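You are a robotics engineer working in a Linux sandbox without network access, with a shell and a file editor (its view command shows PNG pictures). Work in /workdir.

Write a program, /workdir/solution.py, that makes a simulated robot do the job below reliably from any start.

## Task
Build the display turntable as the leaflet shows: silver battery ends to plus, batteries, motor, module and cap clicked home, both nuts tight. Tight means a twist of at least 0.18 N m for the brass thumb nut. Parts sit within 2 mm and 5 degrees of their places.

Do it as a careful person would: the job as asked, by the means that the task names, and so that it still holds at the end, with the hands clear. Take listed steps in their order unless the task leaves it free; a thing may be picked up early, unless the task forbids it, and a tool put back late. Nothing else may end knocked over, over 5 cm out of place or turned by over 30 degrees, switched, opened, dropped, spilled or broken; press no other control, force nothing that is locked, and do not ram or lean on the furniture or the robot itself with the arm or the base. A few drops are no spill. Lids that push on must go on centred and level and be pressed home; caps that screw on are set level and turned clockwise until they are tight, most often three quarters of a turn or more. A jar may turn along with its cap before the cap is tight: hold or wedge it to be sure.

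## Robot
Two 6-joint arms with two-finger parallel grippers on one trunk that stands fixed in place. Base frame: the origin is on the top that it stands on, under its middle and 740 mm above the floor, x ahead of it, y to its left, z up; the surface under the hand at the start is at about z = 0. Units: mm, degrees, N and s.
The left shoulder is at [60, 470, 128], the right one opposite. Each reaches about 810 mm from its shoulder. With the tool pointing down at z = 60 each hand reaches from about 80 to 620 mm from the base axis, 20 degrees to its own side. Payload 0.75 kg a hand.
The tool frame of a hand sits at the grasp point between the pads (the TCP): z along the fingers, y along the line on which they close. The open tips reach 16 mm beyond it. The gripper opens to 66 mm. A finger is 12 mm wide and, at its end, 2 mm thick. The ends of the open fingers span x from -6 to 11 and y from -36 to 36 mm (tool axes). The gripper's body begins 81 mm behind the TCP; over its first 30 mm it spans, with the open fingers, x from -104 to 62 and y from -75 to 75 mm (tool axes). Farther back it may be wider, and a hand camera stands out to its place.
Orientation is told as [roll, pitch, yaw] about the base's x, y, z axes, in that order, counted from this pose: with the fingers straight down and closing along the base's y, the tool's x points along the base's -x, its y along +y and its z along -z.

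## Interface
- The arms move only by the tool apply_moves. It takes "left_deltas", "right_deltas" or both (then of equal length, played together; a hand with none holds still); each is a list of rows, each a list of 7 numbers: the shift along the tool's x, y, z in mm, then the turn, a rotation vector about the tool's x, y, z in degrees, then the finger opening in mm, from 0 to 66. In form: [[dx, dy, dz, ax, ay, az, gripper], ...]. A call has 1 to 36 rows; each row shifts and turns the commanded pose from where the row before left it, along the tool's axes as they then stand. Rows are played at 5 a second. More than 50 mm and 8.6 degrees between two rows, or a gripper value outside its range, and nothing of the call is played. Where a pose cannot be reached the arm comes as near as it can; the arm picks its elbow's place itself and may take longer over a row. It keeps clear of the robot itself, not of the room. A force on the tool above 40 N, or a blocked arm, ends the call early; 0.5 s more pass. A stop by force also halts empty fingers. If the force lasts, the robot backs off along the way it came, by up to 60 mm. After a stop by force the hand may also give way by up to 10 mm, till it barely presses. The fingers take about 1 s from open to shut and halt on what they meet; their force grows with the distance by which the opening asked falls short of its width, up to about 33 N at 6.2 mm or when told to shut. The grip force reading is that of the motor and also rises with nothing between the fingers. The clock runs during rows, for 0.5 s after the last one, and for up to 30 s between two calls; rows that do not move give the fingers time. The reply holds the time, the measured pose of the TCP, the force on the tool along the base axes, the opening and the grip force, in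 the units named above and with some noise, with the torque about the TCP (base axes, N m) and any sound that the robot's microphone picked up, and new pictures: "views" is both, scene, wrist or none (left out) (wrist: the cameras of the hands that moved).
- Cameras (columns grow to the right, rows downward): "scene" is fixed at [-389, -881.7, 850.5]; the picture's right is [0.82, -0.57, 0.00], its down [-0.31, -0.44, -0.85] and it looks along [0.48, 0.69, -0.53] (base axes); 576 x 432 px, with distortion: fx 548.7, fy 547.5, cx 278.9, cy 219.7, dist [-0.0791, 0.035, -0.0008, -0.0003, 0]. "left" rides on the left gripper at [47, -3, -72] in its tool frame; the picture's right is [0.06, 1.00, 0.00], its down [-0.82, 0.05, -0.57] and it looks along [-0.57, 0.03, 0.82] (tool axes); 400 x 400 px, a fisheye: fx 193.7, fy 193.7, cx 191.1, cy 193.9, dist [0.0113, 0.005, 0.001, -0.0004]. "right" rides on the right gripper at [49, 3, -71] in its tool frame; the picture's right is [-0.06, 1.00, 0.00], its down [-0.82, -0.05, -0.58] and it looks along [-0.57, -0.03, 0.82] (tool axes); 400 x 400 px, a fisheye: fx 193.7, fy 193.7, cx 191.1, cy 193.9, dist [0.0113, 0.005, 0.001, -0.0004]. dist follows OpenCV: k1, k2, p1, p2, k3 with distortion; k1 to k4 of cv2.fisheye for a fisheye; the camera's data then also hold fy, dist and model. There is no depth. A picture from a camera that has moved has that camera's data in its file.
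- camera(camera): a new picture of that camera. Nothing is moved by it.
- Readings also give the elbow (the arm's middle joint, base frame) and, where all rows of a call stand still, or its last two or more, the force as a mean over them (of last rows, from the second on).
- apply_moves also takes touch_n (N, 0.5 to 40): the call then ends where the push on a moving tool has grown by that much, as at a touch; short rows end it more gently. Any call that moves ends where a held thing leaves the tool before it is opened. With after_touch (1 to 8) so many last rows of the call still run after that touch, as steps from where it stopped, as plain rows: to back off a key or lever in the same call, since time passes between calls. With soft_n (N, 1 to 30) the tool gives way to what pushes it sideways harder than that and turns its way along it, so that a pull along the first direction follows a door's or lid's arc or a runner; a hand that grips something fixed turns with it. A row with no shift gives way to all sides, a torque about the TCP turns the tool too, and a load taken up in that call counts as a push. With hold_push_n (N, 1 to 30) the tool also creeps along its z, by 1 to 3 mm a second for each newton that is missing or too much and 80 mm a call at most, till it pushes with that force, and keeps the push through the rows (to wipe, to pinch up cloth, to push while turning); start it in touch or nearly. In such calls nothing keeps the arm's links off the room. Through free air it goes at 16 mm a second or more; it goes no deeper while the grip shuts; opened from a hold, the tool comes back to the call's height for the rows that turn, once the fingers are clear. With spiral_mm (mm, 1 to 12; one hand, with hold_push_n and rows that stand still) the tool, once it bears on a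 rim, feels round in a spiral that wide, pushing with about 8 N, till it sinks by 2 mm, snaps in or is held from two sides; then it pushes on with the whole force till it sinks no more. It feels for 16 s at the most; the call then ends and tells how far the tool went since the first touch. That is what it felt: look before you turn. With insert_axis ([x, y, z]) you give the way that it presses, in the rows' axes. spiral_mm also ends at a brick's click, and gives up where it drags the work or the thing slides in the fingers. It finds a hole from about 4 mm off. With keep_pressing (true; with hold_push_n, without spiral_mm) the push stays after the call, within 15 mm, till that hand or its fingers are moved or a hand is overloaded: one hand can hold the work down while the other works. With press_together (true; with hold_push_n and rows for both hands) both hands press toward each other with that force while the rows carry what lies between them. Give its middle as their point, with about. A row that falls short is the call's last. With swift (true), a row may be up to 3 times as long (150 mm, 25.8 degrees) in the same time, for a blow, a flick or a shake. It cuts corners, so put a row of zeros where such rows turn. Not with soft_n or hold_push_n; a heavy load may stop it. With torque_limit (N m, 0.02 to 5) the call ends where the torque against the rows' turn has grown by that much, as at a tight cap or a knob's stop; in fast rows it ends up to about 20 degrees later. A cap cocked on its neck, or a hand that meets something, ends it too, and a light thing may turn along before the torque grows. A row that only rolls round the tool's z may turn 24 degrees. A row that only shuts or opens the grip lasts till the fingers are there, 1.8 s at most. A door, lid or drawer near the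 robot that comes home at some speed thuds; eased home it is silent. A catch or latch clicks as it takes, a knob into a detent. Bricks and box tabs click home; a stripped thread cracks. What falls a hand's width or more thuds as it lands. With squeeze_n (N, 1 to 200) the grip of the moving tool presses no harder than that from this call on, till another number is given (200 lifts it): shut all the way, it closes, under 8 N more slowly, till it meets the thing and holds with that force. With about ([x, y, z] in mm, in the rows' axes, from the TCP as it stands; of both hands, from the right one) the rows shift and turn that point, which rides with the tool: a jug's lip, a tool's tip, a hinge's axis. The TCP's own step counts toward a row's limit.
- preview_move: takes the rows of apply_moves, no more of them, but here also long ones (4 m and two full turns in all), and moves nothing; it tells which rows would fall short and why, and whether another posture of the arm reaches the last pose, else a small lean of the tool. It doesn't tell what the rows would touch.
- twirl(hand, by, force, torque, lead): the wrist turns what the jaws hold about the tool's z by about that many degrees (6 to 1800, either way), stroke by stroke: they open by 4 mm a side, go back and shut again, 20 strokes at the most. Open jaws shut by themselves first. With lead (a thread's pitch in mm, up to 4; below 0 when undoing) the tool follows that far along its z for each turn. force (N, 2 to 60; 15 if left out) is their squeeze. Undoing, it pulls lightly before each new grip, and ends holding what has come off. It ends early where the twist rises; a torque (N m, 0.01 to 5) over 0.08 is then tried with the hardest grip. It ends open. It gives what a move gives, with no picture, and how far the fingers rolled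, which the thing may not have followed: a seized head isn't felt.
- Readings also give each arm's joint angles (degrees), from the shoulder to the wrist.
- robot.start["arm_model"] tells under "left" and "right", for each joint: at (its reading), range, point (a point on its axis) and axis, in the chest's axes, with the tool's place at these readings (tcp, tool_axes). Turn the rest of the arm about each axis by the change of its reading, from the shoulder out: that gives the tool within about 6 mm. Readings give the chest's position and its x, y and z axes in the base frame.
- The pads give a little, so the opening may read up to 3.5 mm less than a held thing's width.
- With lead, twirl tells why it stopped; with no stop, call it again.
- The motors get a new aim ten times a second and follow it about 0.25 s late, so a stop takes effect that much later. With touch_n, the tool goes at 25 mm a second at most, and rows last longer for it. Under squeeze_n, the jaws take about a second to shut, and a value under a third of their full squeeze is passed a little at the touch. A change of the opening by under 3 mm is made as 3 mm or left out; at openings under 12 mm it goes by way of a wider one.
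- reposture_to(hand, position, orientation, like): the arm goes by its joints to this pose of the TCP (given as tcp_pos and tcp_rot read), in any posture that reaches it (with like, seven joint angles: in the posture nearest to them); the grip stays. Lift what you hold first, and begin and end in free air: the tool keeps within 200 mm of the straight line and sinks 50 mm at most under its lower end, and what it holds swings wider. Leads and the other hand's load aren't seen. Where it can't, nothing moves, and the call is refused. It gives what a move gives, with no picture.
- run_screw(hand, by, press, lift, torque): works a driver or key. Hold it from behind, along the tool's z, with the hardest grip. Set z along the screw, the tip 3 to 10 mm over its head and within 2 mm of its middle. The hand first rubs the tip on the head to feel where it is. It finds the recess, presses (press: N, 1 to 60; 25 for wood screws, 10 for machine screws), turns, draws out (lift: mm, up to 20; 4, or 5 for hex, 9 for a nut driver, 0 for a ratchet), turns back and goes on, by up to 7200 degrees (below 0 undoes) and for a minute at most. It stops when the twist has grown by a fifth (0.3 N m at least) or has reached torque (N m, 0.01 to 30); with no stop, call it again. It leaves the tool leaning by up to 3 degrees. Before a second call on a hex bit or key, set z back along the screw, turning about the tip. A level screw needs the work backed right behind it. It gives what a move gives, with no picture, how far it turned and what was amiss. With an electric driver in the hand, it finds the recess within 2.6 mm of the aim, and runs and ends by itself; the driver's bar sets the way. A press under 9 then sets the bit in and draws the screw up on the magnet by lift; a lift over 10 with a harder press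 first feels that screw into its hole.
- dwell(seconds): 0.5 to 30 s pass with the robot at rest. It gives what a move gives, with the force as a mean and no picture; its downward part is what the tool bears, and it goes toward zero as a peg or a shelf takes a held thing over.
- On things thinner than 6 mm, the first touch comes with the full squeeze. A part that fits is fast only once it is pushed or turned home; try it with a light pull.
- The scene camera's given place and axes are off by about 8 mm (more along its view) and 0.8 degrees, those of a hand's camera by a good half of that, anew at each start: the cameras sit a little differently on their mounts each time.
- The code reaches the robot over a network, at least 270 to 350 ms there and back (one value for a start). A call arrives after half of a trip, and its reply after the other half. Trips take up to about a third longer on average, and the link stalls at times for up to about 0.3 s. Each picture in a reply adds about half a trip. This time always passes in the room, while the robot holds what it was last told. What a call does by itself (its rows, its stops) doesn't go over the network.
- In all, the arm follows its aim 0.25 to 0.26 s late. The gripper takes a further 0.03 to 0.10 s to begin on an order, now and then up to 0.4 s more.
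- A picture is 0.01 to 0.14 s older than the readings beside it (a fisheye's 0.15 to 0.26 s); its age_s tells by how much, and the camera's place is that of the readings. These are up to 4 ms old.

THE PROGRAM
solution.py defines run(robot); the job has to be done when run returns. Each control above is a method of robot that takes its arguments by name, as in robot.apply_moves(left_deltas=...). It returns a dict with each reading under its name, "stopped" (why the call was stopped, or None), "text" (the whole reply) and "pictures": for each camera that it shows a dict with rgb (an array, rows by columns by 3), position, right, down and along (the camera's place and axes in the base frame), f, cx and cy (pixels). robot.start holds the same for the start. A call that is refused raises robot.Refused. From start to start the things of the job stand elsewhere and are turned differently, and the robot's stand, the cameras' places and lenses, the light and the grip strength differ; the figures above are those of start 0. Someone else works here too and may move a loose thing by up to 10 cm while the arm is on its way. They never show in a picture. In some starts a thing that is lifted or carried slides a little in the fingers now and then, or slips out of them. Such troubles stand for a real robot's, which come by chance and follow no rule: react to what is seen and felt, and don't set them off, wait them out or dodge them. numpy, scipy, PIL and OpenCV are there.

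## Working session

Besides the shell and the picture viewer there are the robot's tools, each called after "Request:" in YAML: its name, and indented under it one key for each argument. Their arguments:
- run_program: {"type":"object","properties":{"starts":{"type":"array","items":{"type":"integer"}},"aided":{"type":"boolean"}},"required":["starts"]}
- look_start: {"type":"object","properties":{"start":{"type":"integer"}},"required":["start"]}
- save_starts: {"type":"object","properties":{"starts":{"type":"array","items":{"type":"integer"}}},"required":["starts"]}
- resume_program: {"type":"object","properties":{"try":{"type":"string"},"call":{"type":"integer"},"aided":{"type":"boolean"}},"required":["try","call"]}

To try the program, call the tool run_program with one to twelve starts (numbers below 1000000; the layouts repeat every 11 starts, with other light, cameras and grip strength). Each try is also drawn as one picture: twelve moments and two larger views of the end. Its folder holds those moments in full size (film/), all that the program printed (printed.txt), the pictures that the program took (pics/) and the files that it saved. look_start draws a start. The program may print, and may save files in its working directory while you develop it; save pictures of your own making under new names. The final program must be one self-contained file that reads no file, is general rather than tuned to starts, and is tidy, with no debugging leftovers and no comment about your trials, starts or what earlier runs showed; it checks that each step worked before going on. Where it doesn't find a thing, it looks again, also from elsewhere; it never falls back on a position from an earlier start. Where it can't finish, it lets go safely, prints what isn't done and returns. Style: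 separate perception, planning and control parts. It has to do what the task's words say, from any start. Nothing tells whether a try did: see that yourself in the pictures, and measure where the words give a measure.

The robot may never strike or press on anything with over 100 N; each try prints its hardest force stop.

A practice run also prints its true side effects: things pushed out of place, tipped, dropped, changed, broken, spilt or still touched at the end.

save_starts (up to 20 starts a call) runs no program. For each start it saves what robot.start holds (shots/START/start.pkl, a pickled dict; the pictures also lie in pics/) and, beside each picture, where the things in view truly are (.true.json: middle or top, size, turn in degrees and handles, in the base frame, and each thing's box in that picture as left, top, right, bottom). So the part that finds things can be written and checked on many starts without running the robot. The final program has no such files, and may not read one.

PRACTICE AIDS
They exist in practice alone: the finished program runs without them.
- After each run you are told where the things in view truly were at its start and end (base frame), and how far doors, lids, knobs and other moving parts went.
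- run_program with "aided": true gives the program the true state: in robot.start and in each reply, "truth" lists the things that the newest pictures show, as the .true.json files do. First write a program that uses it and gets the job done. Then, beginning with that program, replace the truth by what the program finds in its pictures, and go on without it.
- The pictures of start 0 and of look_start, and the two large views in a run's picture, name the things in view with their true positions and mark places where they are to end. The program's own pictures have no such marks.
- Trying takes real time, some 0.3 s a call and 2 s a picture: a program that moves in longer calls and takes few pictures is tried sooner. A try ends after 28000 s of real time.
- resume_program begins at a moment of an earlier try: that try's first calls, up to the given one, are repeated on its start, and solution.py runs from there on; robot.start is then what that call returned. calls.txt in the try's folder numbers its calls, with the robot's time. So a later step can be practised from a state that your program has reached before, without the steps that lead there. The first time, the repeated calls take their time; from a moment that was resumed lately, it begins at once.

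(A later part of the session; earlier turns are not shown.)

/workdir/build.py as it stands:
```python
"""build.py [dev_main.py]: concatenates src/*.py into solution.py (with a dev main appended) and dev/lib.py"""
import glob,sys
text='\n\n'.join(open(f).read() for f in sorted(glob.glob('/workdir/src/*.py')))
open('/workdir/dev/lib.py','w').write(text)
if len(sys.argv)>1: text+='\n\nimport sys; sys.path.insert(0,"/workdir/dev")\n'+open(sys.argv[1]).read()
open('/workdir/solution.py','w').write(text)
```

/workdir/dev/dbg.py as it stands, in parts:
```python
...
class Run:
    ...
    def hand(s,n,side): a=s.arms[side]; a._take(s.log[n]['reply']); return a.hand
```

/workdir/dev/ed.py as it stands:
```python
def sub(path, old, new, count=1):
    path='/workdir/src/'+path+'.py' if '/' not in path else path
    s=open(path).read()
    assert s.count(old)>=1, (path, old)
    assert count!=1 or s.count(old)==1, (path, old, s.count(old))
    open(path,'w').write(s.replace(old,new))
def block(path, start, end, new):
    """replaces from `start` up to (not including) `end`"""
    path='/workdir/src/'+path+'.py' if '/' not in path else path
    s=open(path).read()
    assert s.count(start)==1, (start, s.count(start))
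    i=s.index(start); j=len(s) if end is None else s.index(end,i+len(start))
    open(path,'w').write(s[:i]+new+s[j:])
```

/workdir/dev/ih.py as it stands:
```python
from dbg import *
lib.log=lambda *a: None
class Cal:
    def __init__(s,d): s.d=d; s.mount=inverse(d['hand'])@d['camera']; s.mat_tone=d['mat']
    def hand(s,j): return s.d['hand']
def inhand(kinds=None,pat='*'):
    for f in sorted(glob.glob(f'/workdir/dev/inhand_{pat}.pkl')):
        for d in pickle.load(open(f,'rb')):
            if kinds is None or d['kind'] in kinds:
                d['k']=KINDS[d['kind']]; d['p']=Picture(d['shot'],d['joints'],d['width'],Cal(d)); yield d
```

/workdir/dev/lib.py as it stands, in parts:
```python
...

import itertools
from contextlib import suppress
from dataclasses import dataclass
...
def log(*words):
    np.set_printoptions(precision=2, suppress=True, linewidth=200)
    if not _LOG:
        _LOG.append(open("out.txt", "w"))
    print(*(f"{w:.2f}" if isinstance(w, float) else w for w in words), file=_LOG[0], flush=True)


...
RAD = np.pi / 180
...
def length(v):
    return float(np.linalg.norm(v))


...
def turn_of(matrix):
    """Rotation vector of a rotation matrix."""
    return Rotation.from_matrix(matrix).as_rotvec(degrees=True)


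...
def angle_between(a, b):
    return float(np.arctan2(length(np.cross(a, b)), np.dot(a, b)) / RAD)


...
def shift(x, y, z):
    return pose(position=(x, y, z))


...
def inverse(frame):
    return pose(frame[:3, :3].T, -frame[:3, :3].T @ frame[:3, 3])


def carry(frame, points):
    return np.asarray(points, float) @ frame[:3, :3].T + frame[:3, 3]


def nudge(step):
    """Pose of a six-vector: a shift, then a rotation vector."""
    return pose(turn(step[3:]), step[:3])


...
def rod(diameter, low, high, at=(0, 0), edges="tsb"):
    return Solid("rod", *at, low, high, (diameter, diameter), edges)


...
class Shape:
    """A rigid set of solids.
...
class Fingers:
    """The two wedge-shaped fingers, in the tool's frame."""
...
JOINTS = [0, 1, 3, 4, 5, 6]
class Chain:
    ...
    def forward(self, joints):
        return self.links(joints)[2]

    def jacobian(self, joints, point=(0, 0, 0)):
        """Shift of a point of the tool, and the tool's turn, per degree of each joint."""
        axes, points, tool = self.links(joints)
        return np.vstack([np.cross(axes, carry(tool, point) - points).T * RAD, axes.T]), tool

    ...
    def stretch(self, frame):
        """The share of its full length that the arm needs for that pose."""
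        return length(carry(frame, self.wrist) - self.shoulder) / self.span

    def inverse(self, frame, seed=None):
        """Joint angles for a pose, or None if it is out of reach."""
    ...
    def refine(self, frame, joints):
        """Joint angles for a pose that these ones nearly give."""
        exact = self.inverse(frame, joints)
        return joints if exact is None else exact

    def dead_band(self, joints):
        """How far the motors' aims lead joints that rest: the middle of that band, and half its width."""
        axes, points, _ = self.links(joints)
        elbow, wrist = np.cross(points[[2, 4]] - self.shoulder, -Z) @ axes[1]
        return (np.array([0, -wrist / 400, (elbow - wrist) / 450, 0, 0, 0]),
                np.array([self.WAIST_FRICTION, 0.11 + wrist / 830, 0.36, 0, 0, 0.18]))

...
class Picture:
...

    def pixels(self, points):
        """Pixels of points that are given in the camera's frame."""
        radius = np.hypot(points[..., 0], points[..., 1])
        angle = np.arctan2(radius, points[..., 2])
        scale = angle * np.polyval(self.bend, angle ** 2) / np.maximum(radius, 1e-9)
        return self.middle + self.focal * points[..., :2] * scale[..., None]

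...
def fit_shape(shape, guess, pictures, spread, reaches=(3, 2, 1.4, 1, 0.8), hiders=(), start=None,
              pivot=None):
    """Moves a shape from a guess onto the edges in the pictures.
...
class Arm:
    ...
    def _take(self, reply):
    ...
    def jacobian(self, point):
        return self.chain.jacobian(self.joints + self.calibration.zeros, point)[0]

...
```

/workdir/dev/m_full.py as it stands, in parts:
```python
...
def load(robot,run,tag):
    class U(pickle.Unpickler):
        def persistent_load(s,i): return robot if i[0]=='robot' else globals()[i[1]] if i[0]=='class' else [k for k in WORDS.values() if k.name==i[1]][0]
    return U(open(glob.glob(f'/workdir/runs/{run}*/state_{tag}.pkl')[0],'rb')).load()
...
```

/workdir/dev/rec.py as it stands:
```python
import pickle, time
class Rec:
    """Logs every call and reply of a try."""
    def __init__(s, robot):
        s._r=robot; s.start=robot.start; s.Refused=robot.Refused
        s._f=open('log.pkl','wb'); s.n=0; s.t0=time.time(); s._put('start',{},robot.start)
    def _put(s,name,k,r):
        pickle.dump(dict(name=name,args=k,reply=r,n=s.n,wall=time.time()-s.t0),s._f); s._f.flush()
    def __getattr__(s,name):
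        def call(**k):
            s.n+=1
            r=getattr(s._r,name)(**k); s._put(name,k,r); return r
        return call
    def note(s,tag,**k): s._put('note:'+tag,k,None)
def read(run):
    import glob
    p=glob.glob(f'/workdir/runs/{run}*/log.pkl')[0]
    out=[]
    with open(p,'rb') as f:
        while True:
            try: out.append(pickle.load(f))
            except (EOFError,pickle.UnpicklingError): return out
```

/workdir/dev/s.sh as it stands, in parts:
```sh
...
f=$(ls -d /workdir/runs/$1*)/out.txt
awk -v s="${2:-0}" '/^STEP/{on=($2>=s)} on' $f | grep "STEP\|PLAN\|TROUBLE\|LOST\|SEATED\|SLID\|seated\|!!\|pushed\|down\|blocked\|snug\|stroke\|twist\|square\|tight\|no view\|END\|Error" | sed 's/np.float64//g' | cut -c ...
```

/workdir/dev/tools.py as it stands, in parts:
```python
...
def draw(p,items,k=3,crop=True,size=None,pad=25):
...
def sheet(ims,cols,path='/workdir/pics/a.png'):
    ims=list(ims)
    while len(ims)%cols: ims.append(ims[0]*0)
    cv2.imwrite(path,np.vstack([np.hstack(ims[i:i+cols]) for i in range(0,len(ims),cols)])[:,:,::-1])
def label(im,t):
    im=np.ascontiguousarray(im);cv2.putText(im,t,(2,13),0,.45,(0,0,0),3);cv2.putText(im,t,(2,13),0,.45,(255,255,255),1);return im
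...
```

View /workdir/pics/a.png

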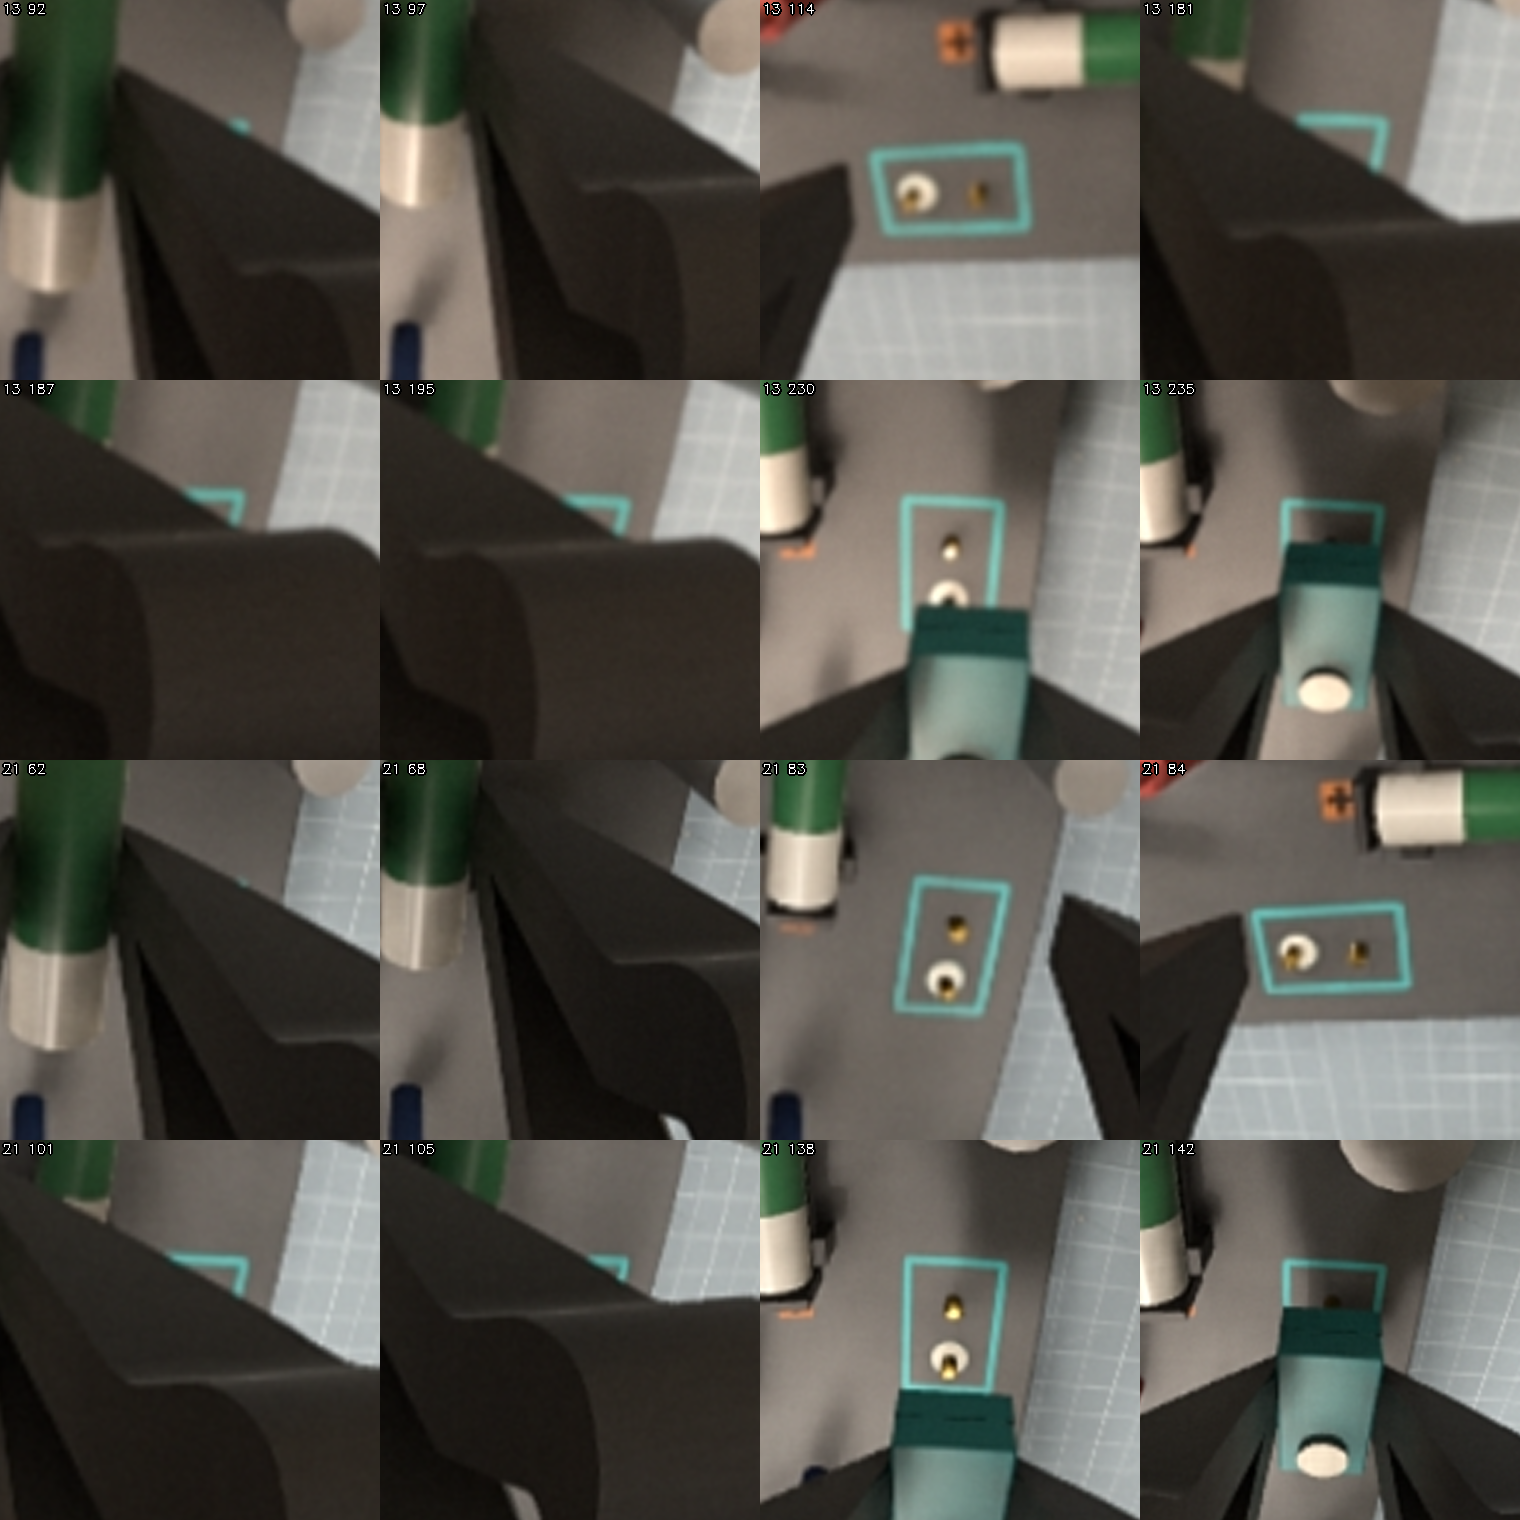

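```bash
cd /workdir/dev && cat > t72.py <<'EOF'
from dbg import *
import re
CENTRES={0:(313,110),1:(363,110),7:(363,110),8:(363,110),9:(363,110),2:(363,10),5:(363,10),3:(313,-40),6:(313,-40),10:(313,-40),4:(313,60)}
for s in (13,21,18,19,20):
    run=f'035_start{s}'; txt=open(f'/workdir/runs/{run}/out.txt').read()
    st=[int(x) for x in re.findall(r'STEP \d+ [a-z ]+ call (\d+)',txt)]+[10**6]
    R=Run(run,st[2],min(st[3],st[2]+130)); c=np.array([*CENTRES[s%11],0])+(54,20,29); last=None; out=[]
    for n,e in R.log.items():
        for t in e['reply'].get('truth') or []:
            if 'module' in t['name']:
                d=np.array(t['centre'])-c
                if length(d)<13 and d[2]<11: out.append(f"{n}:{d.astype(int).tolist()}t{t['tilt']}y{t['yaw']+90:.0f}F{e['reply']['left_force'][2]:.0f}".replace(' ',''))
    print(s,' '.join(out[:45]))
EOF
python3 t72.py;  awk '/^STEP 2/{on=1} /^STEP 3/{on=0} on' ../runs/035_start18/out.txt | grep "  at\|down\|push\|PLAN\|seated"
```

```text
13 238:[1,0,9]t1y0F1 239:[1,0,8]t1y0F4 240:[0,-1,7]t2y0F4 241:[0,-1,5]t2y0F5 242:[0,-1,5]t2y0F10 243:[0,0,4]t2y0F6 244:[0,0,4]t2y-1F10 245:[0,0,4]t2y-1F15 246:[0,0,4]t3y-2F20 247:[0,0,4]t4y-2F24 248:[-1,0,4]t4y-2F26 249:[-1,0,4]t4y-2F25 250:[-1,1,4]t4y-2F2 251:[-5,0,5]t39y-2F1 252:[-12,0,0]t90y1F-5 253:[-12,0,0]t90y1F-1 254:[-12,0,0]t90y1F1 255:[-12,0,0]t90y1F2 256:[-12,0,0]t90y1F3 257:[-12,0,0]t90y1F2 258:[-12,0,0]t90y1F3 259:[-12,0,0]t90y1F3 260:[-12,0,0]t90y1F2 261:[-12,0,0]t90y1F3 262:[-12,0,0]t90y1F3 263:[-12,0,0]t88y1F5 264:[-10,0,2]t76y1F8 265:[-10,0,2]t75y1F9 266:[-11,0,1]t80y1F14 267:[-12,0,0]t90y1F18 268:[-12,0,0]t90y1F21 269:[-12,0,0]t90y1F26 273:[-12,0,0]t88y1F2 274:[-12,1,0]t90y1F-4 275:[-12,1,0]t90y1F-2 276:[-12,1,0]t90y1F3 277:[-12,1,0]t90y1F3 278:[-12,1,0]t90y1F3 279:[-12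,1,0]t90y1F2 280:[-12,1,0]t90y1F2 281:[-12,1,0]t90y1F3 282:[-12,1,0]t90y1F2 283:[-12,1,0]t90y1F2 284:[-12,1,0]t90y1F5 285:[-12,1,1]t86y1F7
21 146:[1,0,7]t1y0F3 147:[0,-1,6]t1y0F3 148:[0,-1,6]t1y0F3 149:[0,-1,5]t1y0F7 150:[0,-1,5]t1y0F9 151:[0,-1,5]t1y0F6 152:[0,0,4]t2y-1F12 153:[0,0,4]t3y-1F14 154:[0,0,4]t3y-1F18 155:[0,0,4]t4y-1F23 156:[-1,1,4]t4y-2F27 157:[-1,1,4]t5y-2F26 158:[-1,1,5]t5y-2F2 159:[-3,0,6]t39y5F1 160:[-12,1,0]t90y-7F-4 161:[-12,1,0]t90y-7F-2 162:[-12,1,0]t90y-7F3 163:[-12,1,0]t90y-7F0 164:[-12,1,0]t90y-7F-0 165:[-12,1,0]t90y-7F-1 166:[-12,1,0]t90y-7F-0 167:[-12,1,0]t90y-7F1 168:[-11,1,0]t90y-7F1 169:[-11,1,0]t90y-7F4 170:[-11,0,0]t89y-7F8 171:[-12,1,0]t90y-7F5 172:[-12,1,0]t90y-7F13 173:[-12,1,0]t90y-6F15 174:[-12,1,0]t90y-6F20 175:[-12,1,0]t90y-6F28 176:[-12,1,0]t90y-6F30 177:[-12,1,0]t90y-6F35 178:[-12,1,0]t90y-6F33 179:[-12,1,0]t88y-6F1 180:[-12,1,0]t90y-6F-5 181:[-12,1,0]t90y-6F1 182:[-12,1,0]t90y-6F0 183:[-12,1,0]t90y-6F2 184:[-12,1,0]t90y-6F1 185:[-12,1,0]t90y-6F3 186:[-12,1,0]t90y-6F3 187:[-12,1,0]t90y-6F2 188:[-12,1,0]t90y-6F2 189:[-12,1,0]t90y-6F3 190:[-12,1,0]t89y-6F4
18 145:[0,-1,9]t0y0F2 146:[1,-1,8]t1y0F2 147:[0,-1,7]t1y0F4 148:[0,-2,5]t0y0F6 149:[0,-2,5]t0y0F10 159:[1,-1,9]t0y0F3 160:[1,-1,8]t0y0F3 161:[0,-1,6]t0y0F4 162:[0,-2,5]t0y0F6 163:[0,-2,5]t0y0F10 173:[2,-1,10]t0y0F2 174:[2,0,7]t0y0F3 175:[2,-1,7]t0y0F2 176:[2,-1,5]t0y0F8 177:[2,-1,5]t0y0F11 187:[-1,-1,8]t0y0F2 188:[0,0,7]t0y0F3 189:[0,0,6]t0y0F5 190:[0,0,5]t0y0F6 200:[1,1,9]t0y0F2 201:[0,1,7]t0y0F2 202:[0,1,6]t0y0F4 203:[0,1,5]t0y0F7 204:[0,1,4]t0y0F8 205:[0,0,4]t1y0F9 206:[0,0,4]t1y0F12 207:[0,0,4]t1y0F15 208:[0,0,4]t1y0F23 209:[0,0,4]t1y0F24 210:[0,0,4]t1y0F30 211:[0,0,4]t1y0F32 212:[0,0,0]t1y0F-2 213:[0,0,0]t1y0F-2 214:[0,0,0]t1y0F-4 215:[0,0,0]t1y0F-4 216:[0,0,0]t1y0F3
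19 288:[0,0,9]t2y0F2 289:[0,0,7]t1y0F3 290:[0,-1,6]t2y0F4 291:[0,-1,5]t2y0F6 292:[0,-1,5]t2y0F10 293:[0,-1,5]t2y0F8 294:[0,-1,4]t1y0F11 295:[0,0,2]t1y0F14 296:[0,0,-1]t1y0F16 297:[0,0,0]t1y0F2 298:[0,0,0]t1y0F0 299:[0,0,0]t1y0F-4 300:[0,0,0]t1y0F-4 301:[0,0,0]t1y0F4
20 195:[0,-1,9]t1y0F3 196:[0,-1,6]t2y0F5 197:[0,-1,6]t2y0F6 198:[0,-1,5]t2y0F10 199:[0,-1,5]t2y0F8 200:[0,-1,4]t2y0F11 201:[0,0,2]t1y0F13 202:[0,0,0]t1y0F15 203:[0,0,0]t1y0F-1 204:[0,0,0]t1y0F-1 205:[0,0,0]t1y0F-5 206:[0,0,0]t1y0F-4 207:[0,0,0]t1y0F2
PLAN module left 0.31 0.00 False
  at [ 0.49 -0.26  8.95]
  down 5.97 
  at [ 0.21 -0.21  8.31]
  down 6.01 
  at [-0.39  0.48  8.19]
  down 6.48 
  at [ 0.71 -0.21  9.03]
  down 5.92 
  at [-0.89  0.14  7.88]
  down 5.07 
     push 6.00 [-1.01 -0.34  4.97] [ 3.6 -3.   9. ] 
     push 11.00 [-1.07 -0.43  4.96] [ 5.5 -5.3 11.8] 
     push 16.00 [-1.1  -0.41  4.84] [ 2.  -1.6 15.1] 
     push 21.00 [-1.16 -0.5   4.73] [ 3.8 -4.4 22.6] 
     push 26.00 [-1.19 -0.55  4.62] [ 2.4 -3.1 24.2] 
     push 31.00 [-1.29 -0.64  4.52] [ 5.5 -5.3 30.2] 
     push 31.00 [-1.05 -0.84  4.31] [ 4.6 -4.9 32.1] 
  seated [-0.67 -0.3  -0.77 -0.56  0.64  0.33] 0.73 1.00 236
```

```bash
cd /workdir/dev && cat > t73.py <<'EOF'
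from dbg import *
for s,lo,hi in ((13,239,251),(21,146,159),(18,202,213),(19,290,298)):
    R=Run(f'035_start{s}',lo,hi); H0=R.hand(lo,'left'); a=R.arms['left']; q0=a.joints.copy(); print(s,'stretch',round(a.chain.stretch(H0),3),q0.round(),H0[:3,2],H0[:3,1])
    for n,e in R.log.items():
        H=R.hand(n,'left'); t=[t for t in e['reply']['truth'] if 'module' in t['name']][0]
        print(' ',n,(carry(H,(0,0,20))-carry(H0,(0,0,20))).round(1),turn_of(H[:3,:3]@H0[:3,:3].T).round(1),(a.joints-q0).round(2),a.force,a.torque,a.width,t['tilt'],e['reply'].get('heard'))
EOF
python3 t73.py
```

```text
13 stretch 0.902 [ 49.  41.  62.   8.  67. -43.] [-0.01 -0.21 -0.98] [ 1.   -0.01 -0.  ]
  239 [0. 0. 0.] [0. 0. 0.] [0. 0. 0. 0. 0. 0.] [ 1.4 -0.8  3.5] [0.12 0.09 0.03] 17.3 1 None
  240 [-0.8 -0.6 -1.4] [ 0.  -0.  -0.1] [ 0.1   0.07  0.14  0.01 -0.21 -0.03] [ 1.1 -1.4  4.2] [0.12 0.08 0.05] 17.3 2 None
  241 [-1.  -0.7 -3.4] [-0.2 -0.  -0.1] [ 0.07  0.05  0.62  0.2  -0.8  -0.19] [ 2.5 -4.1  4.8] [0.09 0.07 0.06] 17.3 2 None
  242 [-1.  -0.7 -3.5] [-0.2 -0.  -0.1] [ 0.07  0.05  0.62  0.2  -0.81 -0.19] [ 4.  -2.9  9.6] [0.22 0.14 0.05] 17.3 2 None
  243 [-0.9 -0.  -3.8] [ 0.1 -0.4 -0.4] [ 0.19 -0.02  0.78 -0.29 -0.91 -0.28] [-2.2  1.6  6. ] [-0.24 -0.06  0.08] 17.3 2 None
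  244 [-1.   0.2 -4.1] [ 0.6 -1.  -0.9] [ 0.47 -0.04  0.78 -1.09 -0.91 -0.28] [ 1.2 -4.6 10.3] [-0.24  0.    0.17] 17.3 2 None
  245 [-0.9  0.2 -4.6] [ 1.1 -1.9 -1.4] [ 0.83 -0.14  1.02 -2.11 -1.25 -0.23] [ 3.8 -8.  15. ] [-0.13  0.11  0.11] 17.3 2 None
  246 [-1.   0.3 -4.9] [ 2.  -2.8 -2.1] [ 1.29 -0.07  0.84 -3.43 -1.08 -0.15] [ 2.2 -5.1 19.6] [-0.26 -0.01  0.22] 17.3 3 None
  247 [-0.8  0.7 -5. ] [ 2.8 -3.9 -2.7] [ 1.79 -0.14  0.91 -4.94 -1.17  0.21] [ 5.7 -9.3 24. ] [-0.03  0.13  0.14] 17.4 4 None
  248 [-0.9  0.8 -5.2] [ 3.4 -4.5 -3.1] [ 2.11 -0.11  0.88 -5.84 -1.12  0.35] [-0.3 -2.4 26.1] [-0.37 -0.09  0.16] 17.4 4 None
  249 [-0.9  1.  -5.5] [ 3.8 -4.9 -3.3] [ 2.31 -0.09  0.87 -6.44 -1.1   0.46] [ 3.3 -7.1 24.8] [-0.3  -0.08  0.23] 17.4 4 None
  250 [-0.6  1.5 -5.1] [ 3.8 -4.9 -2.8] [ 2.28 -0.17  0.93 -6.53 -1.1   0.96] [0.2 0.5 1.6] [-0.09 -0.04  0.16] 17.4 4 None
  251 [-0.4  0.6 -4.1] [ 3.6 -5.1 -3. ] [ 2.32 -0.28  0.97 -6.51 -1.31  0.82] [ 1.65 -2.55  0.69] [0.04 0.12 0.1 ] 30.6 39 None
21 stretch 0.902 [ 55.  42.  62.  10.  64. -45.] [-0.01 -0.26 -0.97] [ 1.   -0.02 -0.  ]
  146 [0. 0. 0.] [0. 0. 0.] [0. 0. 0. 0. 0. 0.] [ 2.4 -2.2  2.7] [ 0.07  0.07 -0.03] 17.4 1 None
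  147 [-1.1 -0.4 -1.1] [-0.1  0.1 -0. ] [ 0.07 -0.01  0.24  0.16 -0.25 -0.04] [ 1.8 -3.1  2.6] [0.04 0.1  0.06] 17.4 1 None
  148 [-1.  -0.6 -1.4] [-0.1  0.   0. ] [ 0.1   0.01  0.28  0.08 -0.37  0.02] [-1.1  1.6  2.9] [0.07 0.06 0.  ] 17.4 1 None
  149 [-1.2 -1.3 -2.5] [-0.3 -0.1  0. ] [ 0.14  0.    0.54  0.17 -0.84 -0.02] [ 1.8 -2.1  6.8] [0.18 0.13 0.03] 17.4 1 None
  150 [-1.2 -1.3 -2.6] [-0.3 -0.1  0. ] [ 0.14  0.01  0.55  0.17 -0.86 -0.02] [ 0.9 -1.7  8.9] [0.22 0.12 0.  ] 17.4 1 None
  151 [-1.3 -0.5 -3. ] [ 0.  -0.5 -0.3] [ 0.29 -0.08  0.73 -0.39 -0.9  -0.03] [-1.1  0.   5.5] [-0.14 -0.04  0.05] 17.4 1 None
  152 [-1.2  0.7 -3.8] [ 0.8 -1.3 -0.7] [ 0.61 -0.06  0.7  -1.6  -0.71  0.21] [ 1.9 -4.6 12. ] [-0.15  0.08  0.1 ] 17.4 2 None
  153 [-1.3  0.8 -4. ] [ 1.6 -2.4 -1.2] [ 1.1  -0.05  0.59 -3.06 -0.65  0.63] [ 0.8 -5.5 14. ] [-0.24  0.02  0.12] 17.4 3 None
  154 [-1.2  1.1 -4.1] [ 2.4 -3.7 -1.8] [ 1.64 -0.1   0.63 -4.72 -0.71  0.94] [ 1.5 -5.7 17.8] [-0.31 -0.04  0.17] 17.4 3 None
  155 [-1.1  1.2 -4.3] [ 3.  -4.6 -2.2] [ 2.01 -0.11  0.61 -5.85 -0.72  1.16] [  4.8 -11.7  23.2] [-0.2   0.04  0.21] 17.4 4 None
  156 [-1.4  1.3 -4.5] [ 3.5 -5.4 -2.8] [ 2.37 -0.1   0.59 -6.88 -0.67  1.22] [ 3.2 -9.1 27.2] [-0.36 -0.12  0.27] 17.4 4 None
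  157 [-1.4  1.3 -4.6] [ 3.7 -5.6 -3. ] [ 2.47 -0.09  0.59 -7.17 -0.67  1.23] [ 4.4 -8.5 25.8] [-0.32 -0.12  0.23] 17.4 5 None
  158 [-1.1  1.7 -3.7] [ 3.6 -5.7 -2.8] [ 2.43 -0.29  0.8  -7.19 -0.83  1.31] [ 4.8 -7.9  2. ] [0.13 0.01 0.11] 17.4 5 None
  159 [-0.5  1.8 -4.1] [ 3.5 -5.9 -2.8] [ 2.44 -0.33  0.96 -7.35 -1.09  1.38] [ 5.15 -7.63  1.38] [ 0.05  0.1  -0.01] 30.3 39 None
18 stretch 0.827 [ 44.  31.  79.  -0.  67. -47.] [ 0.   -0.03 -1.  ] [ 1.   -0.02  0.  ]
  202 [0. 0. 0.] [0. 0. 0.] [0. 0. 0. 0. 0. 0.] [ 0.3 -2.1  4.5] [0.14 0.08 0.03] 17.3 0 None
  203 [ 0.   0.1 -1.3] [-0.1 -0.1  0. ] [-0.01 -0.01  0.29  0.   -0.42 -0.01] [ 2.6 -2.   6.8] [0.11 0.15 0.02] 17.3 0 None
  204 [-0.2 -0.3 -1.7] [-0.2 -0.1  0. ] [ 0.   -0.01  0.38  0.08 -0.57 -0.02] [ 0.8 -3.   8.5] [0.14 0.13 0.02] 17.3 0 None
  205 [-0.2 -0.3 -1.8] [-0.2 -0.1  0. ] [ 0.   -0.01  0.39  0.08 -0.59 -0.02] [ 3.6 -3.   9. ] [0.1  0.09 0.06] 17.3 1 None
  206 [-0.2 -0.3 -1.8] [-0.2 -0.2  0. ] [ 0.05 -0.05  0.47  0.01 -0.7   0.05] [ 5.5 -5.3 11.8] [0.04 0.11 0.02] 17.3 1 None
  207 [-0.3 -0.3 -1.9] [-0.2 -0.4 -0.1] [ 0.11 -0.15  0.67 -0.14 -0.94  0.07] [ 2.  -1.6 15.1] [-0.16 -0.01 -0.04] 17.3 1 None
  208 [-0.3 -0.4 -2. ] [-0.2 -0.5 -0.1] [ 0.15 -0.19  0.76 -0.22 -1.07  0.15] [ 3.8 -4.4 22.6] [0.12 0.15 0.03] 17.3 1 None
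  209 [-0.3 -0.5 -2.2] [-0.1 -0.7 -0.3] [ 0.25 -0.24  0.86 -0.45 -1.2   0.14] [ 2.4 -3.1 24.2] [0.05 0.13 0.04] 17.3 1 None
  210 [-0.4 -0.6 -2.3] [-0.1 -0.7 -0.3] [ 0.27 -0.23  0.87 -0.45 -1.21  0.15] [ 5.5 -5.3 30.2] [0.08 0.15 0.1 ] 17.3 1 None
  211 [-0.2 -0.8 -2.5] [-0.1 -0.8 -0.3] [ 0.3  -0.21  0.87 -0.52 -1.31  0.21] [ 4.6 -4.9 32.1] [0.12 0.14 0.08] 17.3 1 None
  212 [ 0.  -0.5 -6.6] [ 0.  -0.9 -0.3] [ 0.32  0.09  1.19 -0.68 -1.94  0.2 ] [ 8.4 -8.6 -2. ] [0.11 0.11 0.09] 17.3 1 snap
  213 [-1.3  0.8 -6.5] [ 0.3 -0.5 -0.4] [ 0.3   0.09  1.18 -0.61 -1.43  0.14] [ 4.68 -4.19 -2.21] [-0.07 -0.08  0.  ] 34.3 1 None
19 stretch 0.822 [ 44.  31.  81.   1.  65. -49.] [ 0.01 -0.02 -1.  ] [1.   0.01 0.01]
  290 [0. 0. 0.] [0. 0. 0.] [0. 0. 0. 0. 0. 0.] [ 0.5 -0.3  4.3] [ 0.11  0.07 -0.08] 17.2 2 None
  291 [-0.1 -0.2 -0.8] [ 0. -0. -0.] [ 0.03  0.07  0.04 -0.   -0.11  0.02] [-1.3  1.   6.2] [0.08 0.03 0.02] 17.2 2 None
  292 [-0.  -0.3 -1.1] [-0.1  0.  -0. ] [-0.01  0.08  0.09  0.09 -0.24 -0.04] [-0.7  1.   9.7] [0.28 0.15 0.  ] 17.2 2 None
  293 [-0.1 -0.2 -1.1] [ 0. -0. -0.] [ 0.03  0.09  0.06 -0.   -0.16  0.02] [-0.4  0.8  8. ] [0.   0.04 0.04] 17.2 2 None
  294 [-0.   0.2 -1.8] [ 0.1  0.1 -0. ] [-0.01  0.2   0.02 -0.01 -0.08 -0.02] [-0.9  0.7 11.4] [0.02 0.01 0.01] 17.2 1 None
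  295 [-0.1  1.3 -4.3] [ 0.4  0.2 -0.1] [-0.03  0.44  0.11 -0.18 -0.14 -0.07] [ 1.8 -1.9 13.5] [ 0.02  0.08 -0.05] 17.2 1 None
  296 [-0.3  1.2 -6.7] [ 0.4  0.2 -0.1] [-0.    0.61  0.32 -0.18 -0.51 -0.05] [ 4.  -3.2 16. ] [0.2  0.15 0.01] 17.2 1 snap
  297 [-0.2  1.3 -6.2] [ 0.5  0.2 -0.1] [ 0.01  0.61  0.2  -0.26 -0.34 -0.  ] [ 0.6 -0.8  1.7] [0.22 0.03 0.05] 17.2 1 None
  298 [ 0.5  0.9 -6.2] [ 0.3 -0.  -0. ] [-0.02  0.55  0.31 -0.24 -0.66  0.07] [ 0.98 -0.74 -0.33] [0.08 0.   0.04] 30.2 1 None
```

```bash
cd /workdir/dev && cat > t74.py <<'EOF'
from dbg import *
import re
rows=[]
for s in (13,21,18,19,20,16):
    R=Run(f'035_start{s}',0,420)
    aim={}
    for n,e in R.log.items():
        k=e['args']
        if e['name']=='reposture_to': aim[k['hand']]=np.array(k['like'])[JOINTS]; continue
        if e['name']!='apply_moves': continue
        side='left' if 'left_deltas' in k else 'right'; a=R.arms[side]; a._take(e['reply'])
        if e['reply']['stopped']: aim.pop(side,None)
        if side not in aim: continue
        fr=a.chain.forward(aim[side])
        for r in k[side+'_deltas']: fr=fr@nudge(np.array(r[:6]))
        aim[side]=a.chain.refine(fr,a.joints)
        if a.force[2]>9:
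            J,_=a.chain.jacobian(a.joints); tau=(J[:3].T@a.force)/RAD/1000+J[3:].T@a.torque
            rows.append(np.r_[aim[side]-a.joints-a.chain.dead_band(a.joints)[0],tau])
rows=np.array(rows); print(len(rows))
for j in range(6):
    d,t=rows[:,j],rows[:,6+j]; A=np.c_[d,np.ones(len(d))]; c=np.linalg.lstsq(A,t,rcond=None)[0]
    print(j,'K',-c[0]/RAD,'off',c[1],'res',np.std(t-A@c),'range',d.min(),d.max())
EOF
python3 t74.py
```

```text
100
0 K 91.76048880629908 off -0.07519871508664927 res 0.3197118794375373 range -0.5323711164470026 0.8409156238959028
1 K 235.2097820172953 off 0.42873649189243307 res 1.1261478530584166 range 0.8812621571340611 4.63375790216451
2 K 207.84978893495355 off -0.5685408049972038 res 1.6611154003320385 range 0.362304106261789 3.161431193326683
3 K 45.11797425838629 off -0.012749084434907172 res 0.1510885071272524 range -1.1267156563986314 1.289122356619079
4 K 86.30310922440749 off -0.5026768478273403 res 0.7641294779702125 range -0.8963268381615421 2.0395020322891995
5 K 20.064973394011457 off 0.01024419354382115 res 0.07830799477317436 range -0.45213994589686024 0.3100936663347369
```

```bash
cd /workdir/runs && awk '/^STEP 14/{on=1} on' 035_start18/out.txt | grep -v "glide\|chassis\|inhand" | sed 's/np.float64//g' | cut -c1-220 | head -30; echo; awk '/^STEP 11/{on=1} on' 035_start19/out.txt | grep -v "glide\|chassis\|inhand\|pic \|SLID" | sed 's/np.float64//g' | cut -c1-220 | head -40
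```

```text
STEP 14 platter call 1221 sim 2328.90 wall 1581.53 cpu 78.18
  square [(0.62, 65.7), (0.61, 66.6), (0.61, 67.4), (0.61, 68.3), (0.61, 68.5), (0.6, 69.7)]
  inspect right [('platter', [408.4, -119.2, 8.8], 0, (0.79))]
PLAN platter right 5.11 0.00 [127. -60.   0.]
  track [-0.24  0.09 -0.4   0.32  0.14 -0.19] 0.79 0.79 313
  track [-0.23  0.4   0.09 -0.23  0.16 -0.26] 0.76 0.76 278
  miss [-0.26  0.37  0.03] [1.32 1.12 2.48]
  closed 35.40 [3.42 4.26 6.95]
    pic 1239 held [ 0.96  0.15 21.65] tilt 0.30 w 35.40 [([418.0, -115.0, 19.0], 0)] 
    pic 1240 held [ 0.93  0.19 21.56] tilt 0.13 w 35.40 [([419.0, -115.0, 48.0], 0)] 
    pic 1241 held [ 0.94  0.19 21.6 ] tilt 0.70 w 35.40 [([140.0, -60.0, 36.0], 1)] 
  tight travel -37.00
  no view the left arm finds no clear way to [156. -55. 112.]
  inspect left []
  tight travel -26.96
  no view the right arm finds no clear way to [116. -84. 128.]
  tight travel -50.10
  no view the right arm finds no clear way to [131. -71. 130.]
TROUBLE the platter is not where it was seen
  tight travel -36.38
  no view the left arm finds no clear way to [157. -55. 113.]
  inspect left []
  tight travel -27.48
  no view the right arm finds no clear way to [117. -84. 129.]
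  tight travel -50.36
  no view the right arm finds no clear way to [132. -70. 132.]
TROUBLE the platter is not where it was seen
  tight travel -36.04
  no view the left arm finds no clear way to [157. -55. 113.]
  inspect left []

STEP 11 ball call 1049 sim 1889.10 wall 1280.76 cpu 60.71
  tight travel -9.22
  tight travel -21.89
  no view the left arm finds no clear way to [111. 135.  68.]
  inspect left [('ball', [105.2, 144.3, -1.5], 0, (0.49))]
PLAN ball left 1.94 7.00 False
  tight travel -17.68
TROUBLE the left arm finds no clear way to [105. 144.  64.]
  tight travel -21.56
  no view the left arm finds no clear way to [111. 136.  66.]
  inspect left [('ball', [105.8, 143.0, 1.2], 0, (0.52))]
PLAN ball left 1.96 7.00 False
  tight travel -20.42
TROUBLE the left arm finds no clear way to [106. 143.  67.]
  tight travel -22.51
  no view the left arm finds no clear way to [111. 135.  68.]
  inspect left [('ball', [107.8, 143.4, -0.1], 0, (0.49))]
PLAN ball left 1.96 7.00 False
  tight travel -15.49
TROUBLE the left arm finds no clear way to [108. 143.  66.]
  inspect left [('ball', [226.4, 426.2, 11.4], 0, (0.62))]
PLAN ball left 1.98 7.00 False
  track [ 0.49  0.11  0.01 -0.    0.    0.  ] 0.58 0.58 32
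  track [-0.31  2.03 -0.   -0.   -0.   -0.  ] 0.56 0.4772599 32
  miss [0.81 2.21 0.5 ] [ 0.54 -1.4   3.32]
  closed 12.20 [-0.17 -0.09  1.49]
TROUBLE the ball does not go into its place
  inspect left [('ball', [146.1, -97.8, 0.3], 0, (0.55))]
TROUBLE the ball is not where it was seen
  tight travel -27.31
  no view the left arm finds no clear way to [108. 143.  82.]
  tight travel -50.79
  no view the left arm finds no clear way to [102. 135.  67.]
  inspect left [('ball', [105.8, 143.0, 0.0], 0, (0.6))]
PLAN ball left 1.98 7.00 False
  tight travel -2.95
  track [-0.8  -0.35  0.02  0.   -0.    0.  ] 0.52 0.52 32
  track [-0.66  1.92 -0.01 -0.   -0.    0.  ] 0.51 0.51 32
  miss [ 1.03 -0.07  0.22] [ 0.24 -1.48  2.76]
  closed 12.20 [-0.11 -2.39  4.03]
```

```bash
cd /workdir && cp -r src src_v8 && python3 - <<'EOF'
import json,glob
f=sorted(glob.glob('/workdir/shots/*/pics/*scene*.true.json'))[:1]
for x in f:
    d=json.load(open(x)); d=d if isinstance(d,list) else d.get('things',d)
    for t in d: print({k:v for k,v in t.items() if k in('name','size','handles','foot_top_z','tilt')})
EOF
```

```text
{'name': 'white gear', 'size': [46.0, 46.0, 14.0], 'tilt': 0, 'foot_top_z': [10.0, 24.0]}
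{'name': 'yellow gear', 'size': [46.0, 46.0, 14.0], 'tilt': 0, 'foot_top_z': [10.0, 24.0]}
{'name': 'blue gear', 'size': [46.0, 46.0, 14.0], 'tilt': 0, 'foot_top_z': [10.0, 24.0]}
{'name': 'red drive gear', 'size': [54.0, 54.0, 58.0], 'tilt': 0, 'foot_top_z': [10.0, 69.0]}
{'name': 'clear top plate', 'size': [190.0, 150.0, 15.0], 'tilt': 0, 'foot_top_z': [10.0, 25.0]}
{'name': 'steel ball', 'size': [14.0, 14.0, 14.0], 'tilt': 0, 'foot_top_z': [10.0, 24.0]}
{'name': 'steel ball', 'size': [14.0, 14.0, 14.0], 'tilt': 0, 'foot_top_z': [10.0, 24.0]}
{'name': 'steel ball', 'size': [14.0, 14.0, 14.0], 'tilt': 0, 'foot_top_z': [10.0, 24.0]}
{'name': 'black platter', 'size': [140.0, 140.0, 17.0], 'tilt': 8, 'foot_top_z': [0.0, 36.0]}
{'name': 'green battery', 'size': [50.0, 14.0, 14.0], 'tilt': 0, 'foot_top_z': [0.0, 14.0]}
{'name': 'green battery', 'size': [50.0, 14.0, 14.0], 'tilt': 0, 'foot_top_z': [10.0, 24.0]}
{'name': 'brass thumb nut', 'size': [26.0, 26.0, 13.0], 'tilt': 0, 'foot_top_z': [10.0, 23.0]}
{'name': 'brass thumb nut', 'size': [26.0, 26.0, 13.0], 'tilt': 0, 'foot_top_z': [10.0, 23.0]}
{'name': 'round motor', 'size': [26.0, 26.0, 24.0], 'tilt': 0, 'foot_top_z': [10.0, 35.0]}
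{'name': 'speed module', 'size': [32.0, 18.0, 17.0], 'tilt': 33, 'foot_top_z': [0.0, 34.0]}
{'name': 'silver centre cap', 'size': [22.0, 22.0, 13.0], 'tilt': 90, 'foot_top_z': [-4.0, 26.0]}
```

```bash
cd /workdir/dev && python3 - <<'EOF'
from ed import *
sub('00_head',"import itertools\n","import copy\nimport itertools\n")
sub('30_perception','''    def pixels(self, points):''','''    def from_hand(self):
        """The same picture in the hand's own frame."""
        view = copy.copy(self)
        view.hand, view.camera = np.eye(4), inverse(self.hand) @ self.camera
        view.eye = view.camera[:3, 3]
        return view

    def pixels(self, points):''')
EOF
cd .. && python3 build.py dev/m_full.py && cd dev && cat >> ih.py <<'EOF'
def groups(kinds=None,pat='*'):
    grp=[]
    for d in inhand(kinds,pat):
        if grp and (d['run']!=grp[-1]['run'] or d['kind']!=grp[-1]['kind'] or d['n']-grp[-1]['n']>22): yield grp; grp=[]
        grp.append(d)
    if grp: yield grp
MID={'battery':7,'module':8.75,'motor':12.5,'ball':7}
PADS=shift(*Fingers.PAD)
def mid(k,fr): return carry(fr,(0,0,MID.get(k.name,k.height/2)))
def truth(g):
    T=np.array([d['truth'] for d in g[2:] if d['truth'] is not None and abs(d['truth'][0])<5]); return np.median(T,0) if len(T) else np.zeros(3)
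EOF
cat > t75.py <<'EOF'
from ih import *
BORE=Shape([rod(13,3.8,14,edges=''),rod(4.2,14,14,edges='t')],spacing=0.6)
for g in groups(['white gear','yellow gear','blue gear','red gear','cap','motor']):
    k=g[0]['k']; V=[d['p'].from_hand() for d in g[:2]]; gr=g[0]['grasp']
    F=[fit_shape(k.shape,gr,V,(0.9,0.3,0.4,0.5,1,1),(2,1.4,1,0.8),pivot=PADS,start=shift(x,0,0)@gr) for x in (0,2,-2)]
    s=f"{g[0]['run'][-2:]} {g[0]['n']} {k.name[:6]} T {truth(g).round(1)} g0 {mid(k,gr).round(1)} full "+' '.join(f"{mid(k,f.pose)[[0,2]].round(1)}{f.score:.2f}" for f in F)
    if k.height==14:
        F=[fit_shape(BORE,gr,V,(1.5,0.4,0.3,0.1,0.1,0.1),(2,1.4,1,0.8),pivot=PADS,start=shift(x,0,0)@gr) for x in (0,2,-2)]
        f=max(F,key=lambda f:f.score); s+=f" bore {mid(k,f.pose).round(1)} {f.score:.2f}"
    print(s)
EOF
python3 t75.py
```

```text
18 239 motor T [ 0.9  0.1 14.5] g0 [ 1.4  0.  15.1] full [ 1.2 15.1]0.51 [ 1.2 15.1]0.51 [ 1.2 15.1]0.50
18 280 white  T [ 4.3 -0.4 13.6] g0 [ 2.7 -0.  15.9] full [ 1.9 15.2]0.34 [ 4.2 15.3]0.35 [ 1.9 15.2]0.34 bore [ 4.1  0.1 15.9] 0.80
18 398 yellow T [ 2.2 -0.4 14.1] g0 [ 2.3  0.  15.6] full [ 1.1 15.4]0.39 [ 1.1 15.5]0.39 [ 1.1 15.4]0.39 bore [ 2.2  0.  15.6] 0.75
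18 495 blue g T [ 2.4 -1.4 13.3] g0 [ 0.9  0.  13.4] full [ 0.4 13.4]0.58 [ 0.4 13.4]0.58 [ 0.4 13.4]0.58 bore [ 0.6  0.1 13.4] 0.61
18 526 blue g T [ 2.9 -0.3 12.3] g0 [ 2.3 -0.  14.4] full [ 2.7 14. ]0.49 [ 2.7 14. ]0.49 [ 2.7 14. ]0.49 bore [ 2.2 -0.  14.4] 0.78
18 578 red ge T [ 1.4 -1.5  3.2] g0 [ 1.5 -0.   1.3] full [0.8 1.5]0.52 [0.8 1.5]0.51 [0.8 1.5]0.52
18 608 red ge T [ 0.4 -0.1 -1.2] g0 [1.  0.  1.7] full [0.3 1.9]0.21 [0.3 1.9]0.21 [-2.6  1.5]0.25
19 316 motor T [-0.9  0.2 15. ] g0 [ 0.7  0.  14.3] full [ 0.6 14.4]0.52 [ 0.6 14.4]0.52 [ 0.6 14.4]0.52
19 356 white  T [ 2.2 -0.2 15.2] g0 [ 1.9  0.  16.7] full [ 1.  16.8]0.40 [ 1.4 16.8]0.42 [ 1.  16.7]0.40 bore [ 1.7 -0.2 16.7] 0.80
19 551 yellow T [-1.6 -0.1 12.8] g0 [-0.6  0.  14.4] full [-1.8 14.1]0.42 [ 2.6 14.6]0.17 [-1.8 14.1]0.41 bore [-1.4  0.  14.4] 0.71
19 614 blue g T [ 1.5 -0.  12.5] g0 [ 1.  -0.  13.1] full [ 1.  13.2]0.61 [ 1.  13.2]0.61 [ 1.  13.2]0.61 bore [ 1.  -0.1 13.1] 0.74
19 646 blue g T [ 1.6  0.4 12.2] g0 [ 1.7  0.  14. ] full [ 1.7 14. ]0.51 [ 1.7 14. ]0.51 [ 1.7 14. ]0.50 bore [ 1.4  0.  14. ] 0.79
19 689 red ge T [-0.4 -0.1  0.7] g0 [ 0.3 -0.   1.7] full [-0.3  1.7]0.51 [-0.3  1.7]0.51 [-0.3  1.7]0.50
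19 721 red ge T [ 3.   0.1 -1.6] g0 [ 1.3 -0.   1.7] full [0.5 1.5]0.29 [0.7 1.8]0.23 [0.5 1.5]0.28
19 1430 cap T [ 0.9 -0.1 11.7] g0 [ 1.3  0.  12.6] full [ 0.8 12.4]0.61 [ 0.9 12.4]0.62 [ 0.8 12.4]0.61
19 1461 cap T [1.5 0.1 9.7] g0 [ 0.5 -0.  12.2] full [ 0.4 12.1]0.74 [ 0.4 12.1]0.74 [ 0.4 12.1]0.74
20 230 motor T [ 0.4 -0.3 14.3] g0 [ 0.7  0.  15.2] full [ 0.7 15.2]0.48 [ 0.7 15.2]0.48 [ 0.7 15.2]0.48
20 271 white  T [ 2.7  0.2 14.3] g0 [ 2.3 -0.  16.2] full [ 1.9 16.2]0.42 [ 2.4 16. ]0.42 [ 1.9 16.2]0.42 bore [ 2.3 -0.  16.2] 0.80
20 337 yellow T [ 2.  -0.4 12.6] g0 [ 2.5  0.  12.4] full [ 2.1 12.5]0.48 [ 2.1 12.5]0.48 [ 2.1 12.5]0.48 bore [ 2.6 -0.1 12.4] 0.74
20 376 blue g T [ 2.3 -0.  14.1] g0 [ 2.5 -0.  15.4] full [ 2.6 15.4]0.45 [ 2.6 15.4]0.45 [ 2.5 15.4]0.45 bore [ 2.3 -0.1 15.4] 0.80
20 432 red ge T [ 2.1 -0.1 -1.3] g0 [ 1.8 -0.   2.6] full [1.7 2. ]0.36 [1.7 2. ]0.36 [1.7 2. ]0.36
20 465 red ge T [1.1 0.2 4.1] g0 [0.1 0.  2.1] full [-0.9  1.7]0.31 [-0.4  2. ]0.31 [-0.8  1.7]0.31
```

```bash
cd /workdir/dev && python3 - <<'EOF'
from ih import *
ims=[]
for g in groups(['red gear']):
    for d in (g[0],g[-1]):
        p=d['p'];k=d['k']
        im=draw(p,[(k.shape,p.hand@g[0]['held'])],k=3,crop=False)[250:1150,300:850]
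        ims.append(label(cv2.resize(im,None,fx=.68,fy=.68,interpolation=cv2.INTER_AREA),f"{d['run'][-2:]} {d['n']} {d['held'][:3,3].round(1)} {angle_between(d['held'][:3,2],-Z):.0f}"))
sheet(ims,4)
EOF
```

```text
(no output)
```

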